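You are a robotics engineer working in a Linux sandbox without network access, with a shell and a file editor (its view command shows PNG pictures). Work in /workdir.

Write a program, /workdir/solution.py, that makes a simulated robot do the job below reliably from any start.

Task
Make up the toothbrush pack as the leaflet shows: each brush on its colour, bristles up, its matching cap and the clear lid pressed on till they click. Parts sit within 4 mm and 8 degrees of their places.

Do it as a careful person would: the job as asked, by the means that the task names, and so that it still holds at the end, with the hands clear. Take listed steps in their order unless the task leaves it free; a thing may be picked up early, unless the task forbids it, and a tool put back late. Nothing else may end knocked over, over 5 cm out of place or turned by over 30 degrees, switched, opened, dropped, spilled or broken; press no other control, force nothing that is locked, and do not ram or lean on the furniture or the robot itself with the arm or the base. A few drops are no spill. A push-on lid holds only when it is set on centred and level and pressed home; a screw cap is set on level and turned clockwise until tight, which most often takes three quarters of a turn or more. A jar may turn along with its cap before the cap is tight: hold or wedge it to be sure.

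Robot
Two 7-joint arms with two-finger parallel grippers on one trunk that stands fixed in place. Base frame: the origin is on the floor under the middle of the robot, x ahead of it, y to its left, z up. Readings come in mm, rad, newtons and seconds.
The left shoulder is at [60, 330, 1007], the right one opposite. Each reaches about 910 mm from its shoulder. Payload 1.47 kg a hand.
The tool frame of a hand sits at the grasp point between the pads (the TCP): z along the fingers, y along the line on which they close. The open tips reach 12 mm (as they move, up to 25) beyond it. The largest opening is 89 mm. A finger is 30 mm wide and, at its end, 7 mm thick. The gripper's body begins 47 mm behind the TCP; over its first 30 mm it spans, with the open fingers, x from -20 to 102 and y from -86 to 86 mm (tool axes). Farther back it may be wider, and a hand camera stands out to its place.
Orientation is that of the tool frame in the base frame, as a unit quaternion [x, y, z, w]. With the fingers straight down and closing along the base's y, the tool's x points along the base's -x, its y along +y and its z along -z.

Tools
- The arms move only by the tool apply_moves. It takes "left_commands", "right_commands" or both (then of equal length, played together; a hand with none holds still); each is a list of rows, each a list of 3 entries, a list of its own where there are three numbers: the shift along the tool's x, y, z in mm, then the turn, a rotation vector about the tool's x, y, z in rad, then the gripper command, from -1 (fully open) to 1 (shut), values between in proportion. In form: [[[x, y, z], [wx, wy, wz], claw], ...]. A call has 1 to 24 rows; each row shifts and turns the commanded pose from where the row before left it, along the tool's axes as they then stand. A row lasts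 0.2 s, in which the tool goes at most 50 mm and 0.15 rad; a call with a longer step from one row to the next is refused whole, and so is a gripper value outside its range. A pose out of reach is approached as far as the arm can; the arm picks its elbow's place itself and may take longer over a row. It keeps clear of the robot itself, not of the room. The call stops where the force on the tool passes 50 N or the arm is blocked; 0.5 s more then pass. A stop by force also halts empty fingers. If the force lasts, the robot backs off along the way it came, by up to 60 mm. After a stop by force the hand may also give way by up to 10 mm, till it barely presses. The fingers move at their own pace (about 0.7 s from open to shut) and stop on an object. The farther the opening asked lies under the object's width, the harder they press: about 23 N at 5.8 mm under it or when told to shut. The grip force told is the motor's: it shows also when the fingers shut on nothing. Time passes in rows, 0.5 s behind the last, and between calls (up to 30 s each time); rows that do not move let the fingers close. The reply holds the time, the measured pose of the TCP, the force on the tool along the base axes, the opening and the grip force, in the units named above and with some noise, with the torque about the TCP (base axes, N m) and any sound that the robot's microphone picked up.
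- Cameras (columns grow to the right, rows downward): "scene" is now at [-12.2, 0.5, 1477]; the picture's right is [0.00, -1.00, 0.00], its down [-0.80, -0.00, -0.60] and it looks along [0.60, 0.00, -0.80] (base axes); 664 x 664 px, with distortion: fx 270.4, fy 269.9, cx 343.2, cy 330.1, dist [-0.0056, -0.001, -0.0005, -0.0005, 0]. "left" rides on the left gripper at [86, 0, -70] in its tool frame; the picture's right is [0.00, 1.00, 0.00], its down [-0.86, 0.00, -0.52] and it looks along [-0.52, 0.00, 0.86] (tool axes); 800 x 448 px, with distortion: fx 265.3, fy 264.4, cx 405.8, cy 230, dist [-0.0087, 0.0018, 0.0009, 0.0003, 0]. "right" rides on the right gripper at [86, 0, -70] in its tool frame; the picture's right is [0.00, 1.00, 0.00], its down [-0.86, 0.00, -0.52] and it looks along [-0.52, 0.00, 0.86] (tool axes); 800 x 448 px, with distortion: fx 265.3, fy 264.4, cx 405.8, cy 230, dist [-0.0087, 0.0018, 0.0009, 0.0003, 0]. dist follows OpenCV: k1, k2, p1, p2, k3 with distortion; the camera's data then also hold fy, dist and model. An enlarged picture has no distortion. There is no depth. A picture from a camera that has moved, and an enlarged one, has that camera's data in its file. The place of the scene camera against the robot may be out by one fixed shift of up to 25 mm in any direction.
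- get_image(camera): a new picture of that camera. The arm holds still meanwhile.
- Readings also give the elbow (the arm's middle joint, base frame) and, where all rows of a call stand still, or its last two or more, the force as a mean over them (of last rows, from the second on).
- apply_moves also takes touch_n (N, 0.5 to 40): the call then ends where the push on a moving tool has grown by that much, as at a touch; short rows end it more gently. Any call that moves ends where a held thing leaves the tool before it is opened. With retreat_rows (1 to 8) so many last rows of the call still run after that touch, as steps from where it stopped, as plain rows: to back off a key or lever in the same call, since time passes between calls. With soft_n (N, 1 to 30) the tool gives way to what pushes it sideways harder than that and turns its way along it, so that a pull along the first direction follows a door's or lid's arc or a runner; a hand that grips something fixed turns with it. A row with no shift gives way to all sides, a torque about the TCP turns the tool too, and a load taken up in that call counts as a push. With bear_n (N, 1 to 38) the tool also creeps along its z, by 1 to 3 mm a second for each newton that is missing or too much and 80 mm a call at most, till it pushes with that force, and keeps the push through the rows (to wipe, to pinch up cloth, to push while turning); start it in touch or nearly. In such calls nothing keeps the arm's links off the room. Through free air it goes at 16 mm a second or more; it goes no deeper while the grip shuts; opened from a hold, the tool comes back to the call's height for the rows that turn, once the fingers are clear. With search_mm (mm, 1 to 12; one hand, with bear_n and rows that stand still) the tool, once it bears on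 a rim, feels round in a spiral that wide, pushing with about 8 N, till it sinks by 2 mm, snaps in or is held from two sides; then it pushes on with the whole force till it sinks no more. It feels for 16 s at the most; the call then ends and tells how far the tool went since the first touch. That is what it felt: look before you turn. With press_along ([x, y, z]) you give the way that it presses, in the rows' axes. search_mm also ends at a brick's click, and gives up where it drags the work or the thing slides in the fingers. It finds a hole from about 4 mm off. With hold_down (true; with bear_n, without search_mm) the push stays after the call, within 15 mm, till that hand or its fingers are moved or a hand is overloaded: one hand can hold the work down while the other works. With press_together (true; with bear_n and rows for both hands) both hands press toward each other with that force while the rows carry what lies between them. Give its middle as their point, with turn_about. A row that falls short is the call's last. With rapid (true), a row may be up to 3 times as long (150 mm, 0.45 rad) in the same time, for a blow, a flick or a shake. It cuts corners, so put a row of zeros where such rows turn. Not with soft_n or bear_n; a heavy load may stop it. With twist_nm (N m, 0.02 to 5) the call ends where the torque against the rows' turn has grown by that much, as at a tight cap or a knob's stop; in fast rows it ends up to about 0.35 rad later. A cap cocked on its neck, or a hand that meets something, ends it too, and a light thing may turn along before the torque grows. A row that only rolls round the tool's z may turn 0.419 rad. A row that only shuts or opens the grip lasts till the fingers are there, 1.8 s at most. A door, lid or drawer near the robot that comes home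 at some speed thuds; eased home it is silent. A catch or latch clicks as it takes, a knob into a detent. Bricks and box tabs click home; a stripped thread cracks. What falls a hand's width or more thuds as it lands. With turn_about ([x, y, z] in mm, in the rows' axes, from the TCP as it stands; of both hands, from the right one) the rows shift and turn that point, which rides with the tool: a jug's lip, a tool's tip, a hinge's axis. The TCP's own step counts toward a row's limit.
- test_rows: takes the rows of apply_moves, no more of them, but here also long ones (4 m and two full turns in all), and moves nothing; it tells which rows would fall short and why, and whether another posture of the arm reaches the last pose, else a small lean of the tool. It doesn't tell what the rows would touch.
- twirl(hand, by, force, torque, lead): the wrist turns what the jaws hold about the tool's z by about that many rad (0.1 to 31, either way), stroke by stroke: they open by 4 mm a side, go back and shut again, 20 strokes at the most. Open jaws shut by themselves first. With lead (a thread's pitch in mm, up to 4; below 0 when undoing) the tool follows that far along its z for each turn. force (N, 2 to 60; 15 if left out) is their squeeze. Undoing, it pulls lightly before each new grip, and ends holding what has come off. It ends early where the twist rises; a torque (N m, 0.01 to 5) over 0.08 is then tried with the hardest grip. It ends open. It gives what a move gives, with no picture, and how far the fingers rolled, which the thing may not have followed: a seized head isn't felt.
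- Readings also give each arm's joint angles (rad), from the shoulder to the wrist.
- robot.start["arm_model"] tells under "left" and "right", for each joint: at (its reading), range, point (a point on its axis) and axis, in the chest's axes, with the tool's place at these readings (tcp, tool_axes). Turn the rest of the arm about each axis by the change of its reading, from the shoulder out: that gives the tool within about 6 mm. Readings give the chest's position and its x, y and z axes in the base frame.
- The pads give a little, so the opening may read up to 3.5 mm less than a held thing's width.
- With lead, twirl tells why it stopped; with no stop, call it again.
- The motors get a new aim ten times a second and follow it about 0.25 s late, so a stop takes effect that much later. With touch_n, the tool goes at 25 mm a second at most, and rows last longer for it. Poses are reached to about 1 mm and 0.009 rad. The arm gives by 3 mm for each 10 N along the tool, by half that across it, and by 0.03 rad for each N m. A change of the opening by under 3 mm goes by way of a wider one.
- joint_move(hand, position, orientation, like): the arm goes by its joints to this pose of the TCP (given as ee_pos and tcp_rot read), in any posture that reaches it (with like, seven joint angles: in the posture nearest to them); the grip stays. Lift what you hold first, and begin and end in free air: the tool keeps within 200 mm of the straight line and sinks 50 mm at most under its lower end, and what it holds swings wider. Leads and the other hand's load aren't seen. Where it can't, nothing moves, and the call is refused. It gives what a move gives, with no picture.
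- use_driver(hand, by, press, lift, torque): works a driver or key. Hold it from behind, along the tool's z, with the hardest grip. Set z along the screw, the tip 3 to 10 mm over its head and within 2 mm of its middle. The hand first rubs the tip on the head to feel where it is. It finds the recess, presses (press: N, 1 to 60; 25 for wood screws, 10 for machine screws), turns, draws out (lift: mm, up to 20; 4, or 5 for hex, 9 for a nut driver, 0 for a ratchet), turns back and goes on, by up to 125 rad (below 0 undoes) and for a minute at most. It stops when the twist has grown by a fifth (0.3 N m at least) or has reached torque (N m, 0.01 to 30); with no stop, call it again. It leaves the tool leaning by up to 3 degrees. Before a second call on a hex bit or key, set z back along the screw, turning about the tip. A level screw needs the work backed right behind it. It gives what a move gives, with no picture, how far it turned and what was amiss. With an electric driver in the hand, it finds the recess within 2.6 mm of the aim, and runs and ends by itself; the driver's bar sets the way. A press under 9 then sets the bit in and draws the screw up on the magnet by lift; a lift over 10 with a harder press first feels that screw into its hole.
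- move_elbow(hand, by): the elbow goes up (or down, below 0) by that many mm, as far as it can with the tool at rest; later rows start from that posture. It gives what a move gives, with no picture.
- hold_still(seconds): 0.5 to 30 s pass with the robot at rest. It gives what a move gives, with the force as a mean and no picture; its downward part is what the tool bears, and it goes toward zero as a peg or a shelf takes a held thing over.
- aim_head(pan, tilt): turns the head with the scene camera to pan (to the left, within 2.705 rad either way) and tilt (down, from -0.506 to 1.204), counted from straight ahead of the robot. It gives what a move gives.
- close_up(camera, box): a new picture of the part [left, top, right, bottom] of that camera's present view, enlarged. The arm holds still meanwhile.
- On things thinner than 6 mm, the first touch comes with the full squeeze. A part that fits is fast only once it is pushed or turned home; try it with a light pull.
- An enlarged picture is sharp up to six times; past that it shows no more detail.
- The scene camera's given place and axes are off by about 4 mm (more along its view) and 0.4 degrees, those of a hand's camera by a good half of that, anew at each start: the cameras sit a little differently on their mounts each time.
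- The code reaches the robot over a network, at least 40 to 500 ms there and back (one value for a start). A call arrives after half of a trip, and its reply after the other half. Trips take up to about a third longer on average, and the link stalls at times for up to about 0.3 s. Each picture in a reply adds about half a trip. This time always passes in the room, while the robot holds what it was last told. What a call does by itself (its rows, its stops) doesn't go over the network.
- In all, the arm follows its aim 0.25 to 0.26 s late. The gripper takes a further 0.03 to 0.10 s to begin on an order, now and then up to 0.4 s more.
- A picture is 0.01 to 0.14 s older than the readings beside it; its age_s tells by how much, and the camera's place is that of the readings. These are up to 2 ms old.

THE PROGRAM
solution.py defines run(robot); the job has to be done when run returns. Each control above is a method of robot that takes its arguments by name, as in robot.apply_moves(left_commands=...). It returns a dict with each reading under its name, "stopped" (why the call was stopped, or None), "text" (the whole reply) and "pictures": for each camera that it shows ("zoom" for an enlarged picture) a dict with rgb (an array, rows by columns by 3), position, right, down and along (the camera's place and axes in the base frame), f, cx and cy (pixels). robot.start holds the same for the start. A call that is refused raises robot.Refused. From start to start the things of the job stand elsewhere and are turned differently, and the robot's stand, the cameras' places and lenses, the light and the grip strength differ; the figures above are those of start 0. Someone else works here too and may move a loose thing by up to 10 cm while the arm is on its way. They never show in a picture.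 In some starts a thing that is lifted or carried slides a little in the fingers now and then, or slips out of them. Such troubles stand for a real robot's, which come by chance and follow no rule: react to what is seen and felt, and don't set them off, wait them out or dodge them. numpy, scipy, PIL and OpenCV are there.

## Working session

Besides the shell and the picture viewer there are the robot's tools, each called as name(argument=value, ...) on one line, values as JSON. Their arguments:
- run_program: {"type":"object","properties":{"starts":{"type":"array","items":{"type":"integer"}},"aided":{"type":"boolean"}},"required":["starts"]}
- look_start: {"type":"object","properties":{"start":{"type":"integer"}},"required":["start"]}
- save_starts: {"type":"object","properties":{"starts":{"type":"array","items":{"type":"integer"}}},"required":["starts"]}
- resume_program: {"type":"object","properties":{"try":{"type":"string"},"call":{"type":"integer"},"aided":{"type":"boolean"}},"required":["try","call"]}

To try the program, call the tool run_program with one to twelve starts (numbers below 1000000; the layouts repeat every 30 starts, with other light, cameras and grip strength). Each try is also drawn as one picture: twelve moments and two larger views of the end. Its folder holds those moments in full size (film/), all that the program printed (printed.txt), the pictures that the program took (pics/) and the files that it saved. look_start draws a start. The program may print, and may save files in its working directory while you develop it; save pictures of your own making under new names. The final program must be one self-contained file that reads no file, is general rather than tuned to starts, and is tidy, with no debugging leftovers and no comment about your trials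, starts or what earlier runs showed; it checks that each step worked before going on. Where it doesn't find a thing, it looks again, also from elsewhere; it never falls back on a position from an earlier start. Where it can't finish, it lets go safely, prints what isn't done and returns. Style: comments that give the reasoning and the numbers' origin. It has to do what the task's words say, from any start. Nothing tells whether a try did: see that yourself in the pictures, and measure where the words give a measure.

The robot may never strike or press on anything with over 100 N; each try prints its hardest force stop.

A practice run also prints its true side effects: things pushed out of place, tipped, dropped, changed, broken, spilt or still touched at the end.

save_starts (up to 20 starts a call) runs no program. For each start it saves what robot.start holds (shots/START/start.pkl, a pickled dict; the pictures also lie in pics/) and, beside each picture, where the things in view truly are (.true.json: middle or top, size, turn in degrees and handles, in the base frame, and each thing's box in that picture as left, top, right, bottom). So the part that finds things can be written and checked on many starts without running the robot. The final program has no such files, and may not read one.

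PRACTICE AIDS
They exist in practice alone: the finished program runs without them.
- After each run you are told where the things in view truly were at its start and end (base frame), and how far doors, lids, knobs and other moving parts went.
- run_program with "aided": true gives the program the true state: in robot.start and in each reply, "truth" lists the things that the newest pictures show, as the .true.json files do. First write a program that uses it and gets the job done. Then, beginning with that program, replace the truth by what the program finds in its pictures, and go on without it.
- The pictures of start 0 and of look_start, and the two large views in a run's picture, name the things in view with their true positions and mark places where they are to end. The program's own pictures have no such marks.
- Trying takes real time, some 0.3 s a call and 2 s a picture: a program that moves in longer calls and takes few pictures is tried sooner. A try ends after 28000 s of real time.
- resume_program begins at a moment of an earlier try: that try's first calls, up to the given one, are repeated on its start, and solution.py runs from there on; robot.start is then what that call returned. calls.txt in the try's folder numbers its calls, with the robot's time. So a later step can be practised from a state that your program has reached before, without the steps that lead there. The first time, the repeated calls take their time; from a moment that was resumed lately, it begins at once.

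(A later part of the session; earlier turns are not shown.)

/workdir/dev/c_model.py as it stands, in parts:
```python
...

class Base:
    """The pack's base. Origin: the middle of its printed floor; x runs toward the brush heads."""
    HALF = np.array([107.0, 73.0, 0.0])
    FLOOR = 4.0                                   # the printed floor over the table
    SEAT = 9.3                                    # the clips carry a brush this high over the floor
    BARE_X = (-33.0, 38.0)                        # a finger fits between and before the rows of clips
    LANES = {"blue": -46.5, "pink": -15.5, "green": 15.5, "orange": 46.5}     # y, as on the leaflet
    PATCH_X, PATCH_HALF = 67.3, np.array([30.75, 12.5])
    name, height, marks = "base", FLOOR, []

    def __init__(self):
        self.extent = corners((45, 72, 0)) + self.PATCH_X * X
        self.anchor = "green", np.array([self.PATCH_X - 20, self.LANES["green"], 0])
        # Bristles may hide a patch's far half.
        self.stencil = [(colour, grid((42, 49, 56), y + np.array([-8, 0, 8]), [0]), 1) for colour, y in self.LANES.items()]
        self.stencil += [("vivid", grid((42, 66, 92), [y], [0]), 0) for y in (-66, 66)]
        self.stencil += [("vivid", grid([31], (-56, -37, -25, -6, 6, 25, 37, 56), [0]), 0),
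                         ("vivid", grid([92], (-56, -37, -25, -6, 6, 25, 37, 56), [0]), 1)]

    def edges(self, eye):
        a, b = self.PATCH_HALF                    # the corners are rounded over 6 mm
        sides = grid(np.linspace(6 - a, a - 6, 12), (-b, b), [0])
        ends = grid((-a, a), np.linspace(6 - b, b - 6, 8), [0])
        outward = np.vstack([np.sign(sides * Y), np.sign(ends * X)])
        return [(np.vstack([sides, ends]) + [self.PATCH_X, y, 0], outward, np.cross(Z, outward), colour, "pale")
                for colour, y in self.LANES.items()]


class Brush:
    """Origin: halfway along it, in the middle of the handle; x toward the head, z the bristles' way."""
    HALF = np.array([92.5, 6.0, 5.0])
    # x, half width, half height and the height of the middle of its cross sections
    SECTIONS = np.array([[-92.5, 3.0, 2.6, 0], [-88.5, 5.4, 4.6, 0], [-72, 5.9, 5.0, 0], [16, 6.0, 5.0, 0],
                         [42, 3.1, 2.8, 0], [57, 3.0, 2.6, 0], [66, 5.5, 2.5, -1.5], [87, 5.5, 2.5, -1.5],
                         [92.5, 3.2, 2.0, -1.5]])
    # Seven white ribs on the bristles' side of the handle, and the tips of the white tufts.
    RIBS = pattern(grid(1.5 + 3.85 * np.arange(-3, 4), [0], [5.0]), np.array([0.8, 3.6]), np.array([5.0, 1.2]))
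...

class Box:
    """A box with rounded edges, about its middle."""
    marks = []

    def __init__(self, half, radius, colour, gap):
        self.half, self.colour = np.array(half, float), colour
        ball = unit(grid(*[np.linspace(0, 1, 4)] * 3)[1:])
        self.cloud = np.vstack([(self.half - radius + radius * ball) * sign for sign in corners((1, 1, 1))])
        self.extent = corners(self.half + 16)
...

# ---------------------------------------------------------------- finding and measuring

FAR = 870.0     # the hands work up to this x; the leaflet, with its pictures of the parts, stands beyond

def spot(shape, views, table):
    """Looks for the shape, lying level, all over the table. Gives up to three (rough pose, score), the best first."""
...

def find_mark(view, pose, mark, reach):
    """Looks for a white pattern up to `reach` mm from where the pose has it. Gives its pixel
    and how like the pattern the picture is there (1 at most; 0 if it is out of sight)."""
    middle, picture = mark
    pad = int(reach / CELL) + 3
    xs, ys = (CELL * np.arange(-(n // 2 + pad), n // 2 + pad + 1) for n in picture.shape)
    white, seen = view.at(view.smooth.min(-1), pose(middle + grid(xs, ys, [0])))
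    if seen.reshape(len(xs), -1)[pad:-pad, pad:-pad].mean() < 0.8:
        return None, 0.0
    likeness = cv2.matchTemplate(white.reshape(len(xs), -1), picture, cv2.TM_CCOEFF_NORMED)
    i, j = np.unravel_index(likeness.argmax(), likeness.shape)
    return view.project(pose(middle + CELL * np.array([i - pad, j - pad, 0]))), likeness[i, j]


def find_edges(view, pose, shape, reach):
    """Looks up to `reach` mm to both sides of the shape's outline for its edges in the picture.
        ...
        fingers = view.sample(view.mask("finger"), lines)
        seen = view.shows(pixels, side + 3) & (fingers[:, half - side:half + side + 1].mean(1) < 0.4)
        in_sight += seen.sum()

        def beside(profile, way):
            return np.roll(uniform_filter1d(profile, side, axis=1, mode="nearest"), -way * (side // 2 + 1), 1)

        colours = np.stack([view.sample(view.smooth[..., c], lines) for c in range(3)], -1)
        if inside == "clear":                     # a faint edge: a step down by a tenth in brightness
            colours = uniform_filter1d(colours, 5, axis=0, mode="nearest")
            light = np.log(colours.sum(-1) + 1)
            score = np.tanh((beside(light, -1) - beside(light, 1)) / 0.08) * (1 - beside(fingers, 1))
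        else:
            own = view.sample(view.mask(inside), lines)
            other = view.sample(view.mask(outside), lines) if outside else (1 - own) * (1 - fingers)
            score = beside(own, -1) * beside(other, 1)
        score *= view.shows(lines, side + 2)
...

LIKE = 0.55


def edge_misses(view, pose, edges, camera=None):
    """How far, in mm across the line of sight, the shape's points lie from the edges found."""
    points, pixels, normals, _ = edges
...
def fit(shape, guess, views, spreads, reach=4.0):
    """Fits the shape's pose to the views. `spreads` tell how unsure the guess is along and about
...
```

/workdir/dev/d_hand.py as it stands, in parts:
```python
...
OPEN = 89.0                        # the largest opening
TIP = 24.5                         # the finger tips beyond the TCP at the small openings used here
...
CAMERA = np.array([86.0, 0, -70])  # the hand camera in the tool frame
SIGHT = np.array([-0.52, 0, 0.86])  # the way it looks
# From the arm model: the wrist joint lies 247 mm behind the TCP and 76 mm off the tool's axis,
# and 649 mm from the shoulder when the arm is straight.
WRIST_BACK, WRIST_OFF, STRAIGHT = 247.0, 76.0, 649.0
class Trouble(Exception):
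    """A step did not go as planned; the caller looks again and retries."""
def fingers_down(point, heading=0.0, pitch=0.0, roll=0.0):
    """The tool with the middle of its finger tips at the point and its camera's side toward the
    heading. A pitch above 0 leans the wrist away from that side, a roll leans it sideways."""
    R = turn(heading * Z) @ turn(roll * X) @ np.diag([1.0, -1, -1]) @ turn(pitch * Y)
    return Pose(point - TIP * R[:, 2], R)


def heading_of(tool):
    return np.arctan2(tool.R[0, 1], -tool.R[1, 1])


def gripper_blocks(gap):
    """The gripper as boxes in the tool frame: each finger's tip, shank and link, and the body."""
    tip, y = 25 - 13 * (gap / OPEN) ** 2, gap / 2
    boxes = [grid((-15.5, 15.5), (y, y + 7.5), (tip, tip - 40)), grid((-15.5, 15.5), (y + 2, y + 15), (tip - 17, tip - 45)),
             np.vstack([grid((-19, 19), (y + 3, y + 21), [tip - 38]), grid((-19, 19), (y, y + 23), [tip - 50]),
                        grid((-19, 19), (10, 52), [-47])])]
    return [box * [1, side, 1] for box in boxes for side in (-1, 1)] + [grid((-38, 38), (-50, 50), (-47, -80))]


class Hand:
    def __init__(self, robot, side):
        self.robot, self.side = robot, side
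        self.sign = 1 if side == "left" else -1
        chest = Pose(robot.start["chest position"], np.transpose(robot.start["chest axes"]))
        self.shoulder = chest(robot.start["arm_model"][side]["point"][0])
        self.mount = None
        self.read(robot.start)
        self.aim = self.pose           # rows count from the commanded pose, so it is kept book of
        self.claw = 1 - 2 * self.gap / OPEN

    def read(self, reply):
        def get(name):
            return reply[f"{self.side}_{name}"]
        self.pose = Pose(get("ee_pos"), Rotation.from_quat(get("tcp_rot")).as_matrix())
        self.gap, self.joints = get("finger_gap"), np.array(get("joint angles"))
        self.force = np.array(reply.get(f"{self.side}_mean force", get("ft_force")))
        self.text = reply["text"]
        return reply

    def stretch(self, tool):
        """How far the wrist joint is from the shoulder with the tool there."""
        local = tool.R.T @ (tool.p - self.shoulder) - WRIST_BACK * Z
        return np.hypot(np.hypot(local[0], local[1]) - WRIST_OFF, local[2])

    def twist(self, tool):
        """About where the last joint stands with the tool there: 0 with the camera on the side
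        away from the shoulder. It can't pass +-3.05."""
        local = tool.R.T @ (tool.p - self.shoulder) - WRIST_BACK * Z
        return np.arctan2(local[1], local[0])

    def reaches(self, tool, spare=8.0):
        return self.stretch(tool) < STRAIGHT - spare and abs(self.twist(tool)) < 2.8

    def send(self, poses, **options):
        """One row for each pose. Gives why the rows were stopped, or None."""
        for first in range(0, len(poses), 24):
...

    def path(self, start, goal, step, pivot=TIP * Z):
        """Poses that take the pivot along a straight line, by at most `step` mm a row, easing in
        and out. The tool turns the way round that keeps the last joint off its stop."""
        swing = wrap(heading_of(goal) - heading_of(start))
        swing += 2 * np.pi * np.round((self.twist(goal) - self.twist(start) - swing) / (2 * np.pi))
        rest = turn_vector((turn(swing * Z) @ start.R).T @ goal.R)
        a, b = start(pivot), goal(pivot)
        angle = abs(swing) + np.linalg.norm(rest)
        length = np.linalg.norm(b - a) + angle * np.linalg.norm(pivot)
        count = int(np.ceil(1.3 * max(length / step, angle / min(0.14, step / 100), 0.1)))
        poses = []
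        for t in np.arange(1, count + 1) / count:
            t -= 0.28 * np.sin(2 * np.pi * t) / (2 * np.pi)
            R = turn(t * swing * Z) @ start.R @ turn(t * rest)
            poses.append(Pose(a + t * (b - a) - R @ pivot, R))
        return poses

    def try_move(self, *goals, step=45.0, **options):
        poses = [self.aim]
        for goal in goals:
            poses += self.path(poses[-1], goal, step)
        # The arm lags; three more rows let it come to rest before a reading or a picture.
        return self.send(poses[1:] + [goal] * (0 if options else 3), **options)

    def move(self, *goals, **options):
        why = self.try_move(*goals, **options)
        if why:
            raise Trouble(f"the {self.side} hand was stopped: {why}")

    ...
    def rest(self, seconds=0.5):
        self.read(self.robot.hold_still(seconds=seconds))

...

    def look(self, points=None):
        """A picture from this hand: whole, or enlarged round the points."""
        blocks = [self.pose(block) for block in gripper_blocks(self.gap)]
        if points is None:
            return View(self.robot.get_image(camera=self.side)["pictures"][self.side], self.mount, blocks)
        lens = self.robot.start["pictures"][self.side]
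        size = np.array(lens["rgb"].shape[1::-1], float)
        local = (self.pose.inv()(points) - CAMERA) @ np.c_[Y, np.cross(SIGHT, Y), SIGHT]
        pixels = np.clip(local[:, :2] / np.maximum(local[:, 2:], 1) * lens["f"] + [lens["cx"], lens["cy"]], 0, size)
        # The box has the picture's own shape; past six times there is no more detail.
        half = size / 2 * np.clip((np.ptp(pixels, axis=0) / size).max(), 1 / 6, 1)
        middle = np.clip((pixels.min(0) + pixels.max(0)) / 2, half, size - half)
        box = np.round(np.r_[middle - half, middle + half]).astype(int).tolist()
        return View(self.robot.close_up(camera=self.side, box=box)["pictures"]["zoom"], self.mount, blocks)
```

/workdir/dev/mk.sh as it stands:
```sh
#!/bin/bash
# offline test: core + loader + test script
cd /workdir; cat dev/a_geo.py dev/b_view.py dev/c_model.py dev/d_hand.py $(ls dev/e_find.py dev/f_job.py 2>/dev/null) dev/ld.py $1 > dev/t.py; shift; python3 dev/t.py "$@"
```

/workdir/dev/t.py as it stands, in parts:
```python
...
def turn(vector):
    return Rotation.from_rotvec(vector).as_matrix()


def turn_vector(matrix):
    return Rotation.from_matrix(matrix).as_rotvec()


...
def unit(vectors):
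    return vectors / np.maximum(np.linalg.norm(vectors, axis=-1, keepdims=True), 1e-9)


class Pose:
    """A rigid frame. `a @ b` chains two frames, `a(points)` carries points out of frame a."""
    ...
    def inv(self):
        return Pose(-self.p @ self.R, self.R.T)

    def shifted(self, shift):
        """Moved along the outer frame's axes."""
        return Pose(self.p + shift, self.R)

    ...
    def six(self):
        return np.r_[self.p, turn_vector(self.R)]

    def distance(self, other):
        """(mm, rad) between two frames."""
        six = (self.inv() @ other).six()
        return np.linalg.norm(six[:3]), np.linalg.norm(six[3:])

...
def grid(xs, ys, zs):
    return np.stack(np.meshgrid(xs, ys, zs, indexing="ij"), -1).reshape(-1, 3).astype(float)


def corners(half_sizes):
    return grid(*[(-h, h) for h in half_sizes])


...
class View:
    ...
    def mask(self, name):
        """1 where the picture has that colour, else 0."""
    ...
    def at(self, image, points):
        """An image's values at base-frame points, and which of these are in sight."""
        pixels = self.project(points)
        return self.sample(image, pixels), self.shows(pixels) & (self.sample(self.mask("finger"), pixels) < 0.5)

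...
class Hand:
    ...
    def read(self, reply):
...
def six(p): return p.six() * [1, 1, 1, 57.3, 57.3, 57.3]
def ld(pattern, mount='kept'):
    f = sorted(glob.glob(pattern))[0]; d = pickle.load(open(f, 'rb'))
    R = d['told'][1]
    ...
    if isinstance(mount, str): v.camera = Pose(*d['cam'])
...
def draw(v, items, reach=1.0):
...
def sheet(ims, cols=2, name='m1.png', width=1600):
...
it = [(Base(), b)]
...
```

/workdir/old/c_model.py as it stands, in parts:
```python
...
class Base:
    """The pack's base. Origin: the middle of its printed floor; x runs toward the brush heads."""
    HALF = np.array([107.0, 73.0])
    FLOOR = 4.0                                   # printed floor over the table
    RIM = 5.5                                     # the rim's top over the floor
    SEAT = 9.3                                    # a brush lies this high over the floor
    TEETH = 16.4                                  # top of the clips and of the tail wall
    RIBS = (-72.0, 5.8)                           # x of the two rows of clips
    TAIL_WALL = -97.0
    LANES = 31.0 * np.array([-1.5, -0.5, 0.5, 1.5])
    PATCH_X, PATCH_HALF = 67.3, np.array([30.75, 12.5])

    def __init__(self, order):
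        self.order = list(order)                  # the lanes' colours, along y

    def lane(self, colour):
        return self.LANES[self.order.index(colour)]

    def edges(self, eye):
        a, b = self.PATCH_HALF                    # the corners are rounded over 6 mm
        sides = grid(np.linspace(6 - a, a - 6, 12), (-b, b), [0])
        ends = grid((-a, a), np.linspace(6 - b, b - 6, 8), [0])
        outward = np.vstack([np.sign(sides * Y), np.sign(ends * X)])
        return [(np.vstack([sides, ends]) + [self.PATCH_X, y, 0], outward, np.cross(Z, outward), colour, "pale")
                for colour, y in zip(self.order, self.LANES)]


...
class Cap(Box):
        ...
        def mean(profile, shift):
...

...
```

View /workdir/m1.png

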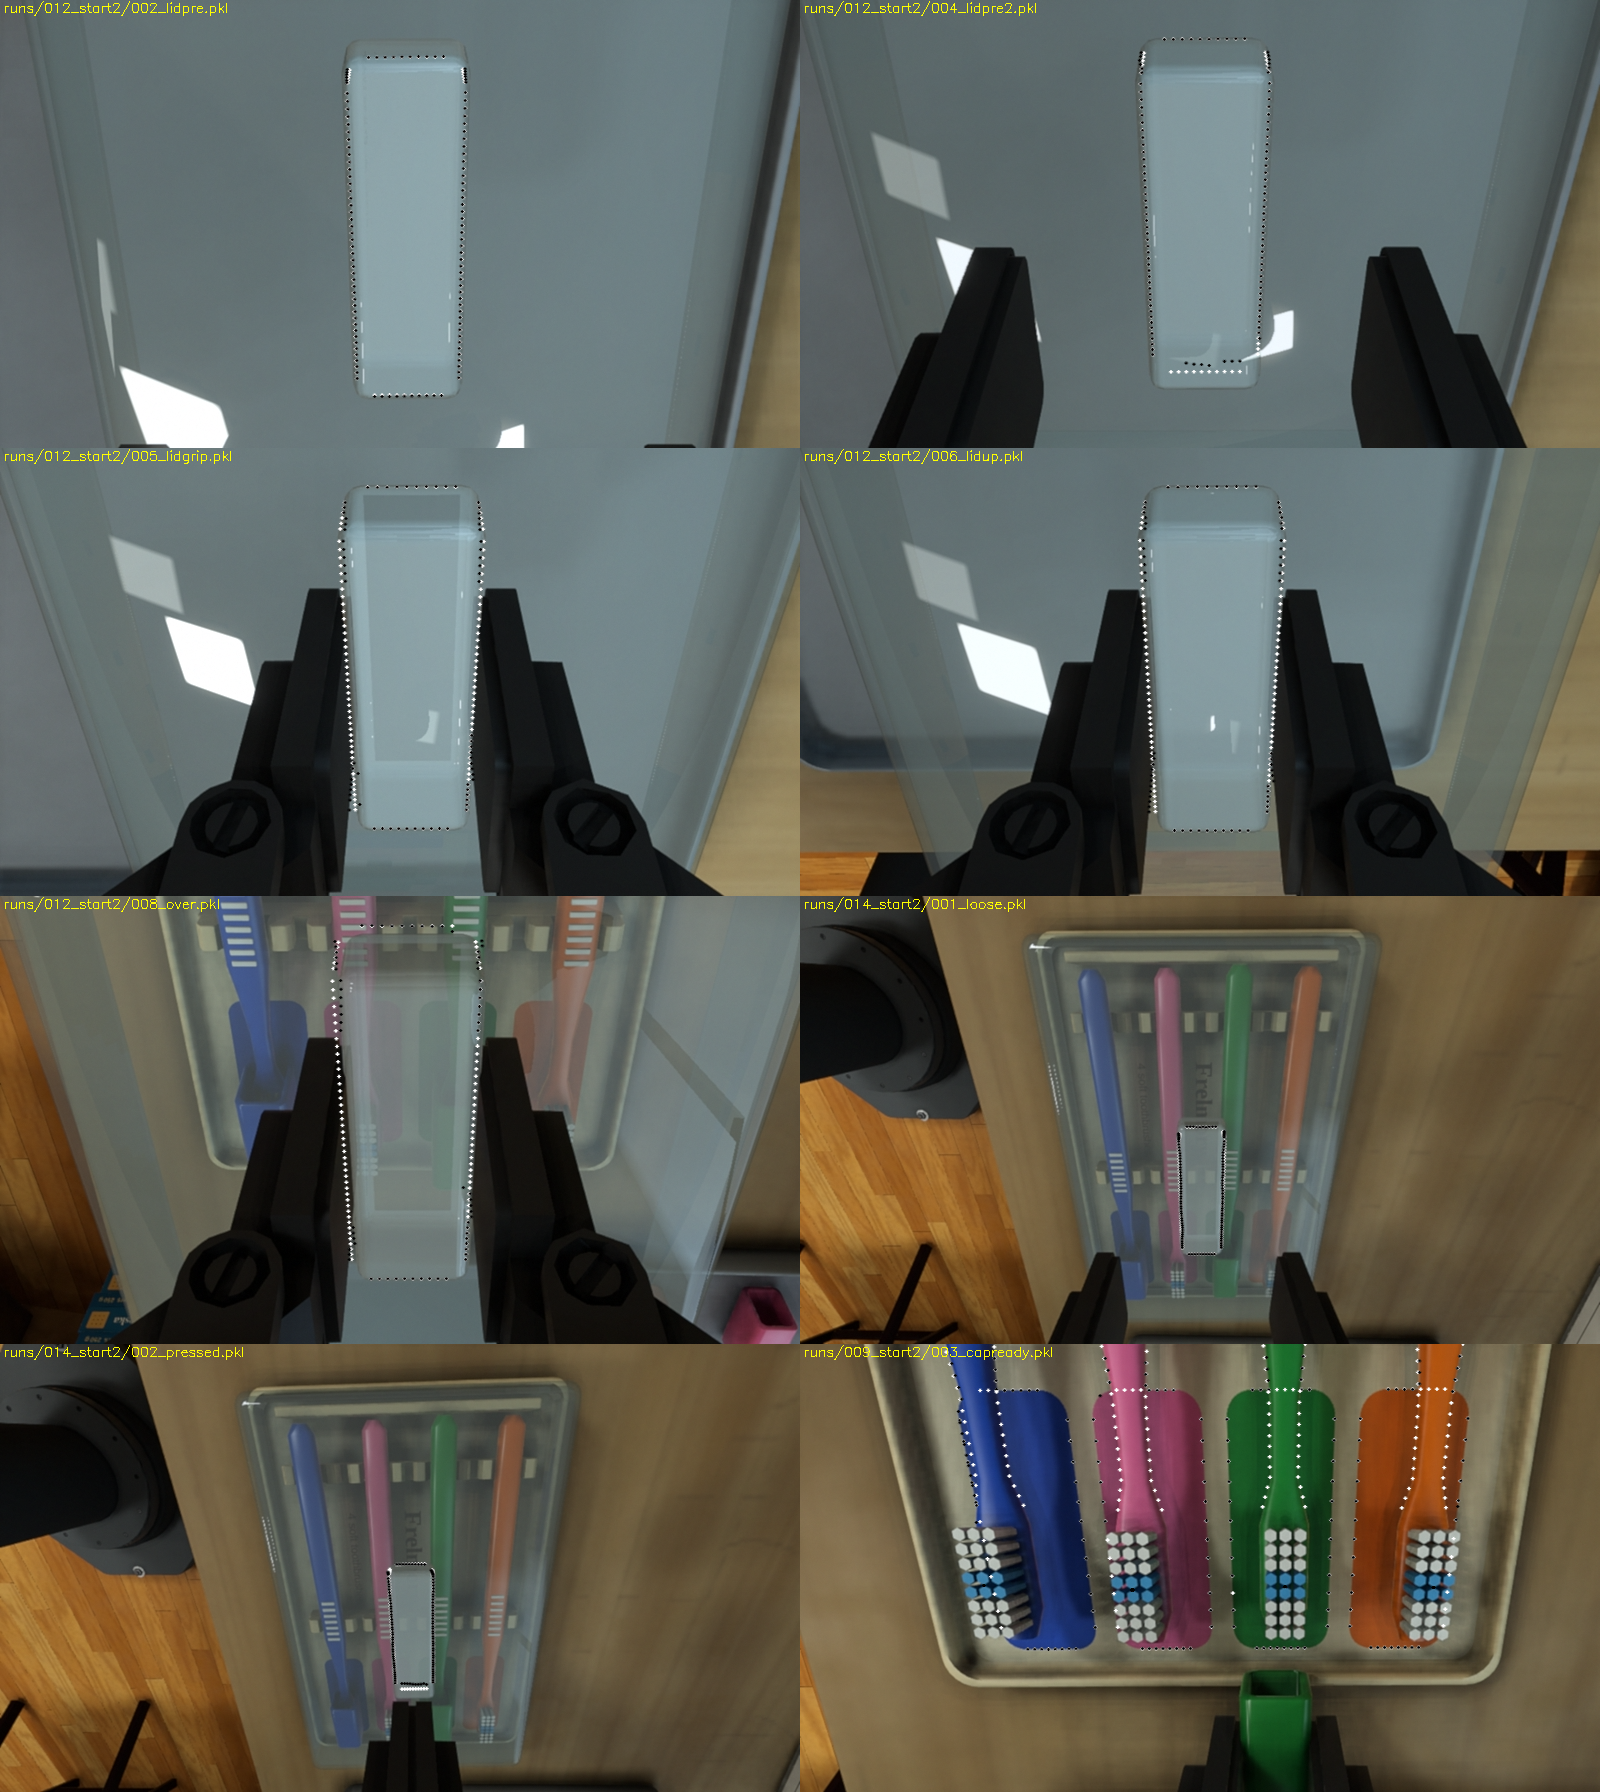

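```bash
cd /workdir && python3 - <<'EOF'
s = open('dev/c_model.py').read()
a = s.index("    def edges(self, eye):\n        a, b = self.PATCH_HALF"); b = s.index('class Brush')
s = s[:a] + '''    def edges(self, eye):
        groups = rectangle([0, 0, self.RIM - 0.5], self.HALF, 14, 4.0, "lighter", None)
        # Where the rim's outer wall shows, its top edge is not the outline.
        groups = [group for group in groups if group[1][0] @ (eye - group[0][0]) < 0]
        for colour, y in self.LANES.items():
            groups += rectangle([self.PATCH_X, y, 0], self.PATCH_HALF, 6, 3.0, colour, "pale")
        return groups


''' + s[b:]
s = s.replace('''class Base:
''', '''def rectangle(middle, half, corner, spacing, inside, outside):
    """The edge groups of a level rectangle, without its rounded corners."""
    groups = []
    for outward in (X, Y, -X, -Y):
        along = np.cross(Z, outward)
        out, length = half[:2] @ abs(outward[:2]), half[:2] @ abs(along[:2]) - corner
        points = middle + out * outward + np.outer(np.linspace(-length, length, max(6, int(2 * length / spacing))), along)
        groups.append((points, np.tile(outward, (len(points), 1)), np.tile(along, (len(points), 1)), inside, outside))
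    return groups


def box_stencil(colour, half, gap):
    """That colour inside a rectangle and not `gap` mm outside any of its sides."""
    xs, ys = (np.linspace(3 - h, h - 3, n) for h, n in zip(half, (7, 3)))
    outside = [grid(xs, [side * (half[1] + gap)], [0]) for side in (-1, 1)]
    outside += [grid([side * (half[0] + gap)], ys, [0]) for side in (-1, 1)]
    return [(colour, grid(xs, ys, [0]), 1)] + [(colour, points, 0) for points in outside]


class Base:
''')
s = s.replace('''    SEAT = 9.3  ''', '''    RIM = 5.5                                     # the rim's top over the floor
    SEAT = 9.3  ''')
s = s.replace("self.extent = corners((45, 72, 0)) + self.PATCH_X * X", "self.extent = corners(self.HALF + [12, 12, 0])")
a = s.index("class Box:"); b = s.index('# ---------------------------------------------------------------- finding')
s = s[:a] + '''class Cap:
    """A box with edges rounded by 2 mm, about its middle. x runs from its open mouth to its
    closed end, as it sits on a brush; z is its 20 mm side."""
    HALF = np.array([18.0, 8.0, 10.0])
    height, marks = 14.0, []

    def __init__(self, colour):
        self.colour, self.name = colour, f"{colour} cap"
        self.extent = corners(self.HALF + 16)
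        self.anchor = colour, np.zeros(3)
        self.stencil = box_stencil(colour, self.HALF, 9)          # a slanted view shows its sides too
        ball = unit(grid(*[np.linspace(0, 1, 4)] * 3)[1:])
        self.cloud = np.vstack([(self.HALF - 2 + 2 * ball) * sign for sign in corners((1, 1, 1))])

    def edges(self, eye):
        ahead = unit(-eye)
        u = unit(np.cross(ahead, np.eye(3)[abs(ahead).argmin()]))
        rays = self.cloud - eye
        flat = np.c_[rays @ u, rays @ np.cross(ahead, u)] / (rays @ ahead)[:, None]
        outline = self.cloud[cv2.convexHull(1000 * flat.astype(np.float32), returnPoints=False)[:, 0]]
        groups = []
        for a, b in zip(outline, np.roll(outline, -1, 0)):
            count = int(np.linalg.norm(b - a))
            if count >= 6:                        # the straight sides alone
                points = a + np.outer((np.arange(count) + 0.5) / count, b - a)
                outward = unit(np.cross(b - a, a - eye))
                outward *= np.sign(outward @ a)
                groups.append((points, np.tile(outward, (count, 1)), np.tile(b - a, (count, 1)), self.colour, None))
        return groups


class Handle:
    """The bar on the lid, the one part of it that shows well. Origin: the middle of its top."""
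    HALF = np.array([35.0, 11.0, 0.0])
    TOP = 50.0                                    # over the lid's lower edge
    name, height, marks = "lid", TOP, []

    def __init__(self):
        self.extent = corners(self.HALF + [16, 16, 0])
        self.anchor = "clear", np.zeros(3)
        self.stencil = box_stencil("clear", self.HALF, 7)
        self.stencil.append(("clear", grid(np.linspace(-60, 60, 7), (-34, -26, 26, 34), [0]), 0))

    def edges(self, eye):
        # Its top looks lighter up to the middle of the rounded edges.
        return rectangle(-1.5 * Z, self.HALF - 0.7, 4, 1.2, "lighter", None)


''' + s[b:]
s = s.replace('''if inside == "clear":                     # a faint edge: a step down by a tenth in brightness''', '''if inside == "lighter":                   # a faint edge: a step down by a tenth in brightness''')
open('dev/c_model.py', 'w').write(s)
EOF
cat > dev/m8.py <<'EOF'
ims = []
H = Handle()
for n in ('012_start2/002', '012_start2/004', '012_start2/006', '014_start2/001'):
    v = ld(f'runs/{n}*.pkl')
    if n[-3:] in ('006', '008'): g = v.tool @ Pose([0, 0, 11.5], np.diag([1, -1, -1.]))
    elif n.startswith('014'): g = Pose.flat([661, -21, 795], np.radians(92))
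    else: g = Pose.flat([733, -334, 794], 0)
    p, s = fit(H, g, [v], [5, 5, 8, .01, .01, .1], 6)
    print(n, six(g.inv() @ p), round(s, 2), v.camera.p - p.p)
    ims.append(draw(v, [(H, p)]))
bR = Pose.flat([645.3, -27, 743.95], -1.5207)
class Rim(Base):
    def __init__(s, k): s.k = k
    def edges(s, eye): return rectangle([0, 0, s.RIM - 0.5], s.HALF, 14, 4.0, "lighter", None)[s.k:s.k + 1]
class Pat(Base):
    def edges(s, eye): return [g for g in Base.edges(s, eye) if g[3] != 'lighter']
for n in ('007_start2/011', '007_start2/015', '007_start2/019', '007_start2/023', '009_start2/003', '009_start2/008', '009_start2/016', '012_start2/001'):
    v = ld(f'runs/{n}*.pkl'); g = bR if n[:3] != '012' else Pose.flat([661, -21, 744], np.radians(-88))
    b, s = fit(Pat(), g, [v], [5, 5, .2, .001, .001, .05], 8); b2, s2 = fit(Base(), g, [v], [5, 5, .2, .001, .001, .05], 8)
    r = []
    for k in range(4):
        e = find_edges(v, b, Rim(k), 1.5); m = -edge_misses(v, b, e)
        r.append(f'{len(m)}/{e[3]} {np.median(m):.2f} ({m[0]:.1f},{m[-1]:.1f})' if len(m) else '-')
    print(n, six(b.inv() @ b2), round(s, 2), round(s2, 2), b.inv()(v.camera.p), r)
    if n[-3:] in ('023', '001'): ims.append(draw(v, [(Base(), b2)]))
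sheet(ims, 2)
EOF
dev/mk.sh dev/m8.py
```

```text
012_start2/002 [-1.49 -0.45 -2.8   0.03  0.37  0.17] 1.0 [ 87.96  -0.04 178.36]
012_start2/004 [-0.35 -0.49 -1.73  0.02  1.37  0.13] 0.97 [ 87.92   1.19 116.4 ]
012_start2/006 [-0.67 -0.18 -0.83 -0.01  0.55  0.43] 0.91 [87.09 -0.12 86.1 ]
014_start2/001 [-2.38  2.6  -4.56  0.02  0.54  0.03] 0.89 [ -4.41  86.83 161.53]
007_start2/011 [ 0.02 -0.09 -0.76 -0.03  0.01  0.09] 0.68 0.75 [ 76.47 -19.62 187.96] ['29/29 -0.24 (-0.2,-0.3)', '46/46 -0.66 (-0.7,-0.8)', '-', '46/46 -0.82 (-1.6,-0.8)']
007_start2/015 [ 0.02  0.31 -0.53  0.04 -0.   -0.27] 0.61 0.64 [ 74.67  44.22 188.76] ['29/29 -0.25 (-0.3,-0.3)', '46/46 -0.88 (-0.9,-4.1)', '-', '46/46 -0.90 (-1.1,-0.8)']
007_start2/019 [-0.02 -0.18 -0.55 -0.05 -0.    0.16] 0.59 0.65 [ 77.42 -48.77 189.04] ['29/29 -0.25 (-0.2,-0.3)', '46/46 -0.74 (-0.8,-0.8)', '-', '39/46 -0.97 (-2.6,-0.9)']
007_start2/023 [-0.03  0.17 -0.52  0.01  0.01 -0.11] 0.57 0.51 [ 77.7   10.78 187.58] ['29/29 -0.25 (-0.2,-0.3)', '44/46 -0.97 (-1.0,-3.6)', '-', '46/46 -0.94 (-1.4,-0.9)']
009_start2/003 [-0.04  0.03  0.12 -0.   -0.01 -0.01] 0.79 0.84 [ 60.13  13.29 126.1 ] ['29/29 -0.00 (-0.0,0.0)', '16/16 0.23 (0.2,0.1)', '-', '16/16 0.14 (0.1,0.2)']
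009_start2/008 [-0.03  0.03  0.15  0.   -0.   -0.01] 0.85 0.89 [ 40.09  14.29 194.66] ['29/29 0.03 (0.0,0.0)', '23/23 0.20 (0.2,0.1)', '-', '23/23 0.09 (0.0,0.1)']
009_start2/016 [-0.01  0.04  0.1   0.03 -0.   -0.02] 0.75 0.82 [ 37.48 -48.98 195.92] ['29/29 0.02 (0.0,0.1)', '23/23 0.36 (0.3,0.4)', '-', '23/23 -0.03 (-0.1,-0.0)']
012_start2/001 [-0.04  0.03  0.07  0.01 -0.01 -0.01] 0.78 0.84 [ 80.08   0.3  204.45] ['29/29 -0.08 (-0.1,-0.1)', '17/17 0.19 (0.2,0.1)', '-', '19/19 0.02 (-0.1,0.0)']
```

View /workdir/m1.png

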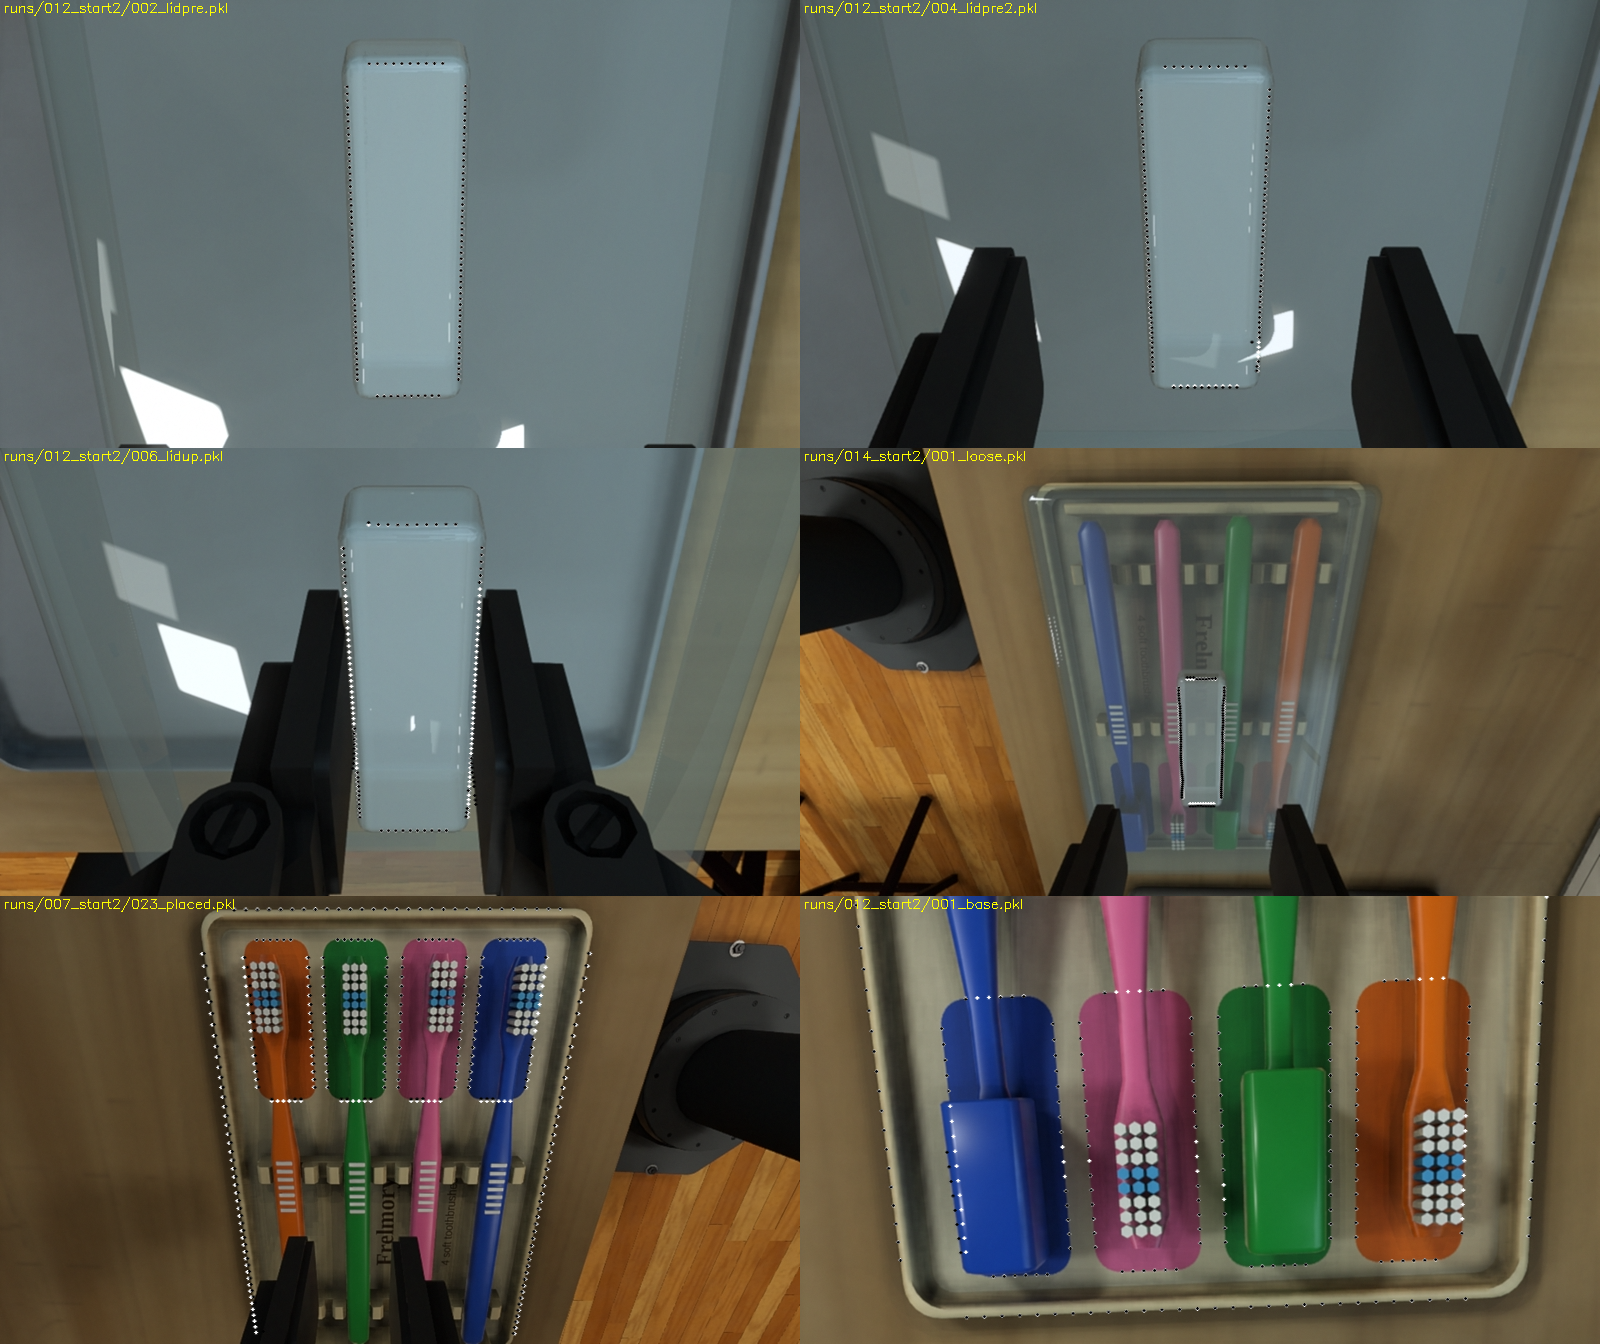

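```bash
cd /workdir && python3 - <<'EOF'
s = open('dev/d_hand.py').read()
a = s.index('def gripper_blocks')
s = s[:a] + '''def squared(held):
    """A part's pose in the tool frame once the pads have centred it and squared it up."""
    across = held.R[:, 1]
    R = turn(np.cross(across, np.sign(across[1]) * Y))
    return Pose((TIP * Z + R @ (held.p - TIP * Z)) * (X + Z), R @ held.R)


''' + s[a:]
a = s.index('class Hand:'); b = s.index('    def stretch(')
s = s[:a] + '''class Hand:
    def __init__(self, robot, side):
        self.robot, self.side = robot, side
        self.sign = 1 if side == "left" else -1
        chest = Pose(robot.start["chest position"], np.transpose(robot.start["chest axes"]))
        self.shoulder = chest(robot.start["arm_model"][side]["point"][0])
        self.mount = None              # the correction of the camera's place
        self.overview = None           # its latest wide picture of the table
        self.source = None             # the tool's pose that would put back what it holds
        self.parked = False
        self.clicks = 0
        self.read(robot.start)
        self.opening = self.gap
        self.skew = np.eye(3)          # the commanded orientation is skew @ the measured one

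    def read(self, reply):
        def get(name):
            return reply[f"{self.side}_{name}"]
        self.pose = Pose(get("ee_pos"), Rotation.from_quat(get("tcp_rot")).as_matrix())
        self.gap = get("finger_gap")
        self.clicks += any(line.startswith("heard") and ("snap" in line or "click" in line)
                           for line in reply["text"].splitlines())
        return reply

    @property
    def tips(self):
        return self.pose(TIP * Z)

''' + s[b:]
a = s.index('    def reaches('); b = s.index('    def path(')
s = s[:a] + '''    def reaches(self, tool):
        return self.stretch(tool) < STRAIGHT - 12 and abs(self.twist(tool)) < 2.8

    def leaning(self, tool, about, least=0.0):
        """The tool leaned back toward the shoulder, about that point, till the arm reaches it."""
        axis = np.cross(-Z, unit((about - self.shoulder) * (X + Y)))
        for angle in np.arange(least, 0.7, 0.02):
            R = turn(angle * axis)
            leaned = Pose(about + R @ (tool.p - about), R @ tool.R)
            if self.reaches(leaned):
                return leaned
        raise Trouble(f"the {self.side} hand can't reach {about.round()}")

    def can_face(self, point, heading):
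        return abs(self.twist(fingers_down(point, heading))) < 2.6

    def send(self, poses, **options):
        """One row for each pose, counted from where the tool really is, so that each call makes
        up for the last one's error. Gives why the rows were stopped, or None."""
        self.parked, aim, why = False, self.pose, None
        claw = float(np.clip(1 - 2 * self.opening / OPEN, -1, 1))
        while poses and not why:
            rows = []
            for pose in poses[:24]:
                rows.append([((pose.p - aim.p) @ self.skew @ aim.R).tolist(), turn_vector(aim.R.T @ pose.R).tolist(), claw])
                aim = pose
            poses = poses[24:]
            reply = self.read(self.robot.apply_moves(**{f"{self.side}_commands": rows}, **options))
            why = reply["stopped"] or ("out of reach" if "out of reach" in reply["text"] else None)
        if aim.distance(self.pose)[1] < 0.03:
            self.skew = self.skew @ aim.R @ self.pose.R.T
        return why

''' + s[b:]
a = s.index('    def try_move('); b = s.index('    def look(')
s = s[:a] + '''    def move(self, *goals, step=45.0):
        """Through free air. Two more rows let the lagging arm come to rest."""
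        poses = [self.pose]
        for goal in goals:
            poses += self.path(poses[-1], goal, step)
        why = self.send(poses[1:] + [goal] * 2)
        if why:
            raise Trouble(f"the {self.side} hand was stopped: {why}")

    def travel(self, goal, height, step=45.0):
        """Up, across and down, with the finger tips no lower than that height on the way across."""
        def raised(tool):
            return tool.shifted(Z * max(0.0, height - tool(TIP * Z)[2]))
        self.move(raised(self.pose), raised(goal), goal, step=step)

    def touch(self, goal, force=2.0, step=2.5):
        """Slowly toward the goal, till the push grows by that force. Gives how many mm it fell short."""
        way = unit(goal.p - self.pose.p)
        self.send(self.path(self.pose, goal, step), touch_n=force)
        return (goal.p - self.pose.p) @ way

    def open_to(self, opening):
        self.opening = opening
        self.send([self.pose])

    def park(self, height=None):
        """Out of the other hand's way, in the plain posture with the elbow up. From a place near
        the table it goes by way of that height."""
        point, heading = PARK * [1, self.sign, 1], heading_of(self.pose)
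        goal = fingers_down(point, heading if height and self.can_face(point, heading) else -self.sign * np.pi / 2)
        if height:
            self.travel(goal, height)
        away = goal.p - self.shoulder
        like = [-self.sign * np.arctan2(away[1], away[0]), 0.3, 0, 1.8, 0, 1.2, self.sign * self.twist(goal)]
        self.read(self.robot.joint_move(hand=self.side, position=goal.p.tolist(), like=[float(q) for q in like],
                                        orientation=Rotation.from_matrix(goal.R).as_quat().tolist()))
        self.skew, self.parked = goal.R @ self.pose.R.T, True

    def viewpoint(self, target, distance, heading, pitch=LOOK_DOWN, lean=0.0):
        """The tool pose that has the target in the camera's clear part, above the fingers."""
        R = fingers_down(np.zeros(3), heading if self.can_face(target, heading) else heading + np.pi, pitch).R
        return self.leaning(Pose(target - R @ (CAMERA + distance * turn(0.3 * Y) @ SIGHT), R), target, lean)

''' + s[b:]
s = s.replace('''# From the arm model''', '''LOOK_DOWN = 0.245                  # the pitch at which the picture's clear part looks straight down
PARK = np.array([430.0, 380.0, 950.0])
# From the arm model''')
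open('dev/d_hand.py', 'w').write(s)
s = open('dev/c_model.py').read()
s = s.replace('''

LIKE = 0.55

''', '\n').replace('''FAR = 870.0 ''', '''LIKE = 0.5      # a white pattern that is there matches by 0.65 or more, a bare place by under 0.3
FAR = 870.0 ''')
s = s.replace('''def find_mark(''', '''def between_trays(views, x, near_y, table):
    """The y halfway between the two trays, about that x. They are bluer than wood and cream."""
    ys = np.arange(0, 420, 2.0)
    edges = []
    for view, sign in zip(views, (1, -1)):
        red, _, blue = np.moveaxis(view.smooth, -1, 0)
        cells = grid(np.arange(x - 60, x + 140, 4.0), sign * ys, [table + 10])
        warmth, seen = view.at((red - blue) / (red + blue + 8), cells)
        seen &= view.at(cv2.dilate(view.mask("vivid"), np.ones((7, 7))), cells)[0] == 0
        # Each camera has its own colour cast, so the limit lies between its own extremes.
        cool, warm = np.percentile(warmth[seen], (15, 90))
        share = (seen & (warmth < 0.7 * cool + 0.3 * warm)).reshape(-1, len(ys)).mean(0)
        tray = uniform_filter1d(share, 5) > 0.2
        edges.append(sign * ys[(tray & (ys > sign * near_y + 75)).argmax()])
    return np.mean(edges)


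def find_mark(''')
open('dev/c_model.py', 'w').write(s)
EOF
cat > dev/m9.py <<'EOF'
def chart(views, height):
    pts = grid(np.arange(940, 440, -2.), np.arange(560, -560, -2.), [height]); acc = 0; n = 0
    for v in views:
        r = [v.at(v.smooth[..., c], pts) for c in range(3)]
        acc = acc + np.stack([a[0] for a in r], -1) * r[0][1][:, None]; n = n + r[0][1][:, None]
    return np.ascontiguousarray((acc / np.maximum(n, 1)).reshape(250, 560, -1).astype(np.uint8))
ims = []
for d in sorted(glob.glob('runs/019_*')) + sorted(glob.glob('runs/018_*')):
    vs = [ld(d + '/*survey' + s + '.pkl') for s in ('left', 'right')]
    b = spot(Base(), vs, 740.)[0][0]
    y = between_trays(vs, 640, b.p[1], 740.)
    im = chart(vs, 750); c = (int((560 - y) / 2), 150)
    cv2.circle(im, c, 65, (255, 255, 0), 1); cv2.rectangle(im, (c[0] - 53, c[1] - 36), (c[0] + 69, c[1] + 36), (0, 255, 255), 1)
    ims.append(im[:, 90:470])
sheet(ims, 5, width=1600)
EOF
dev/mk.sh dev/m9.py
```

```text
(no output)
```

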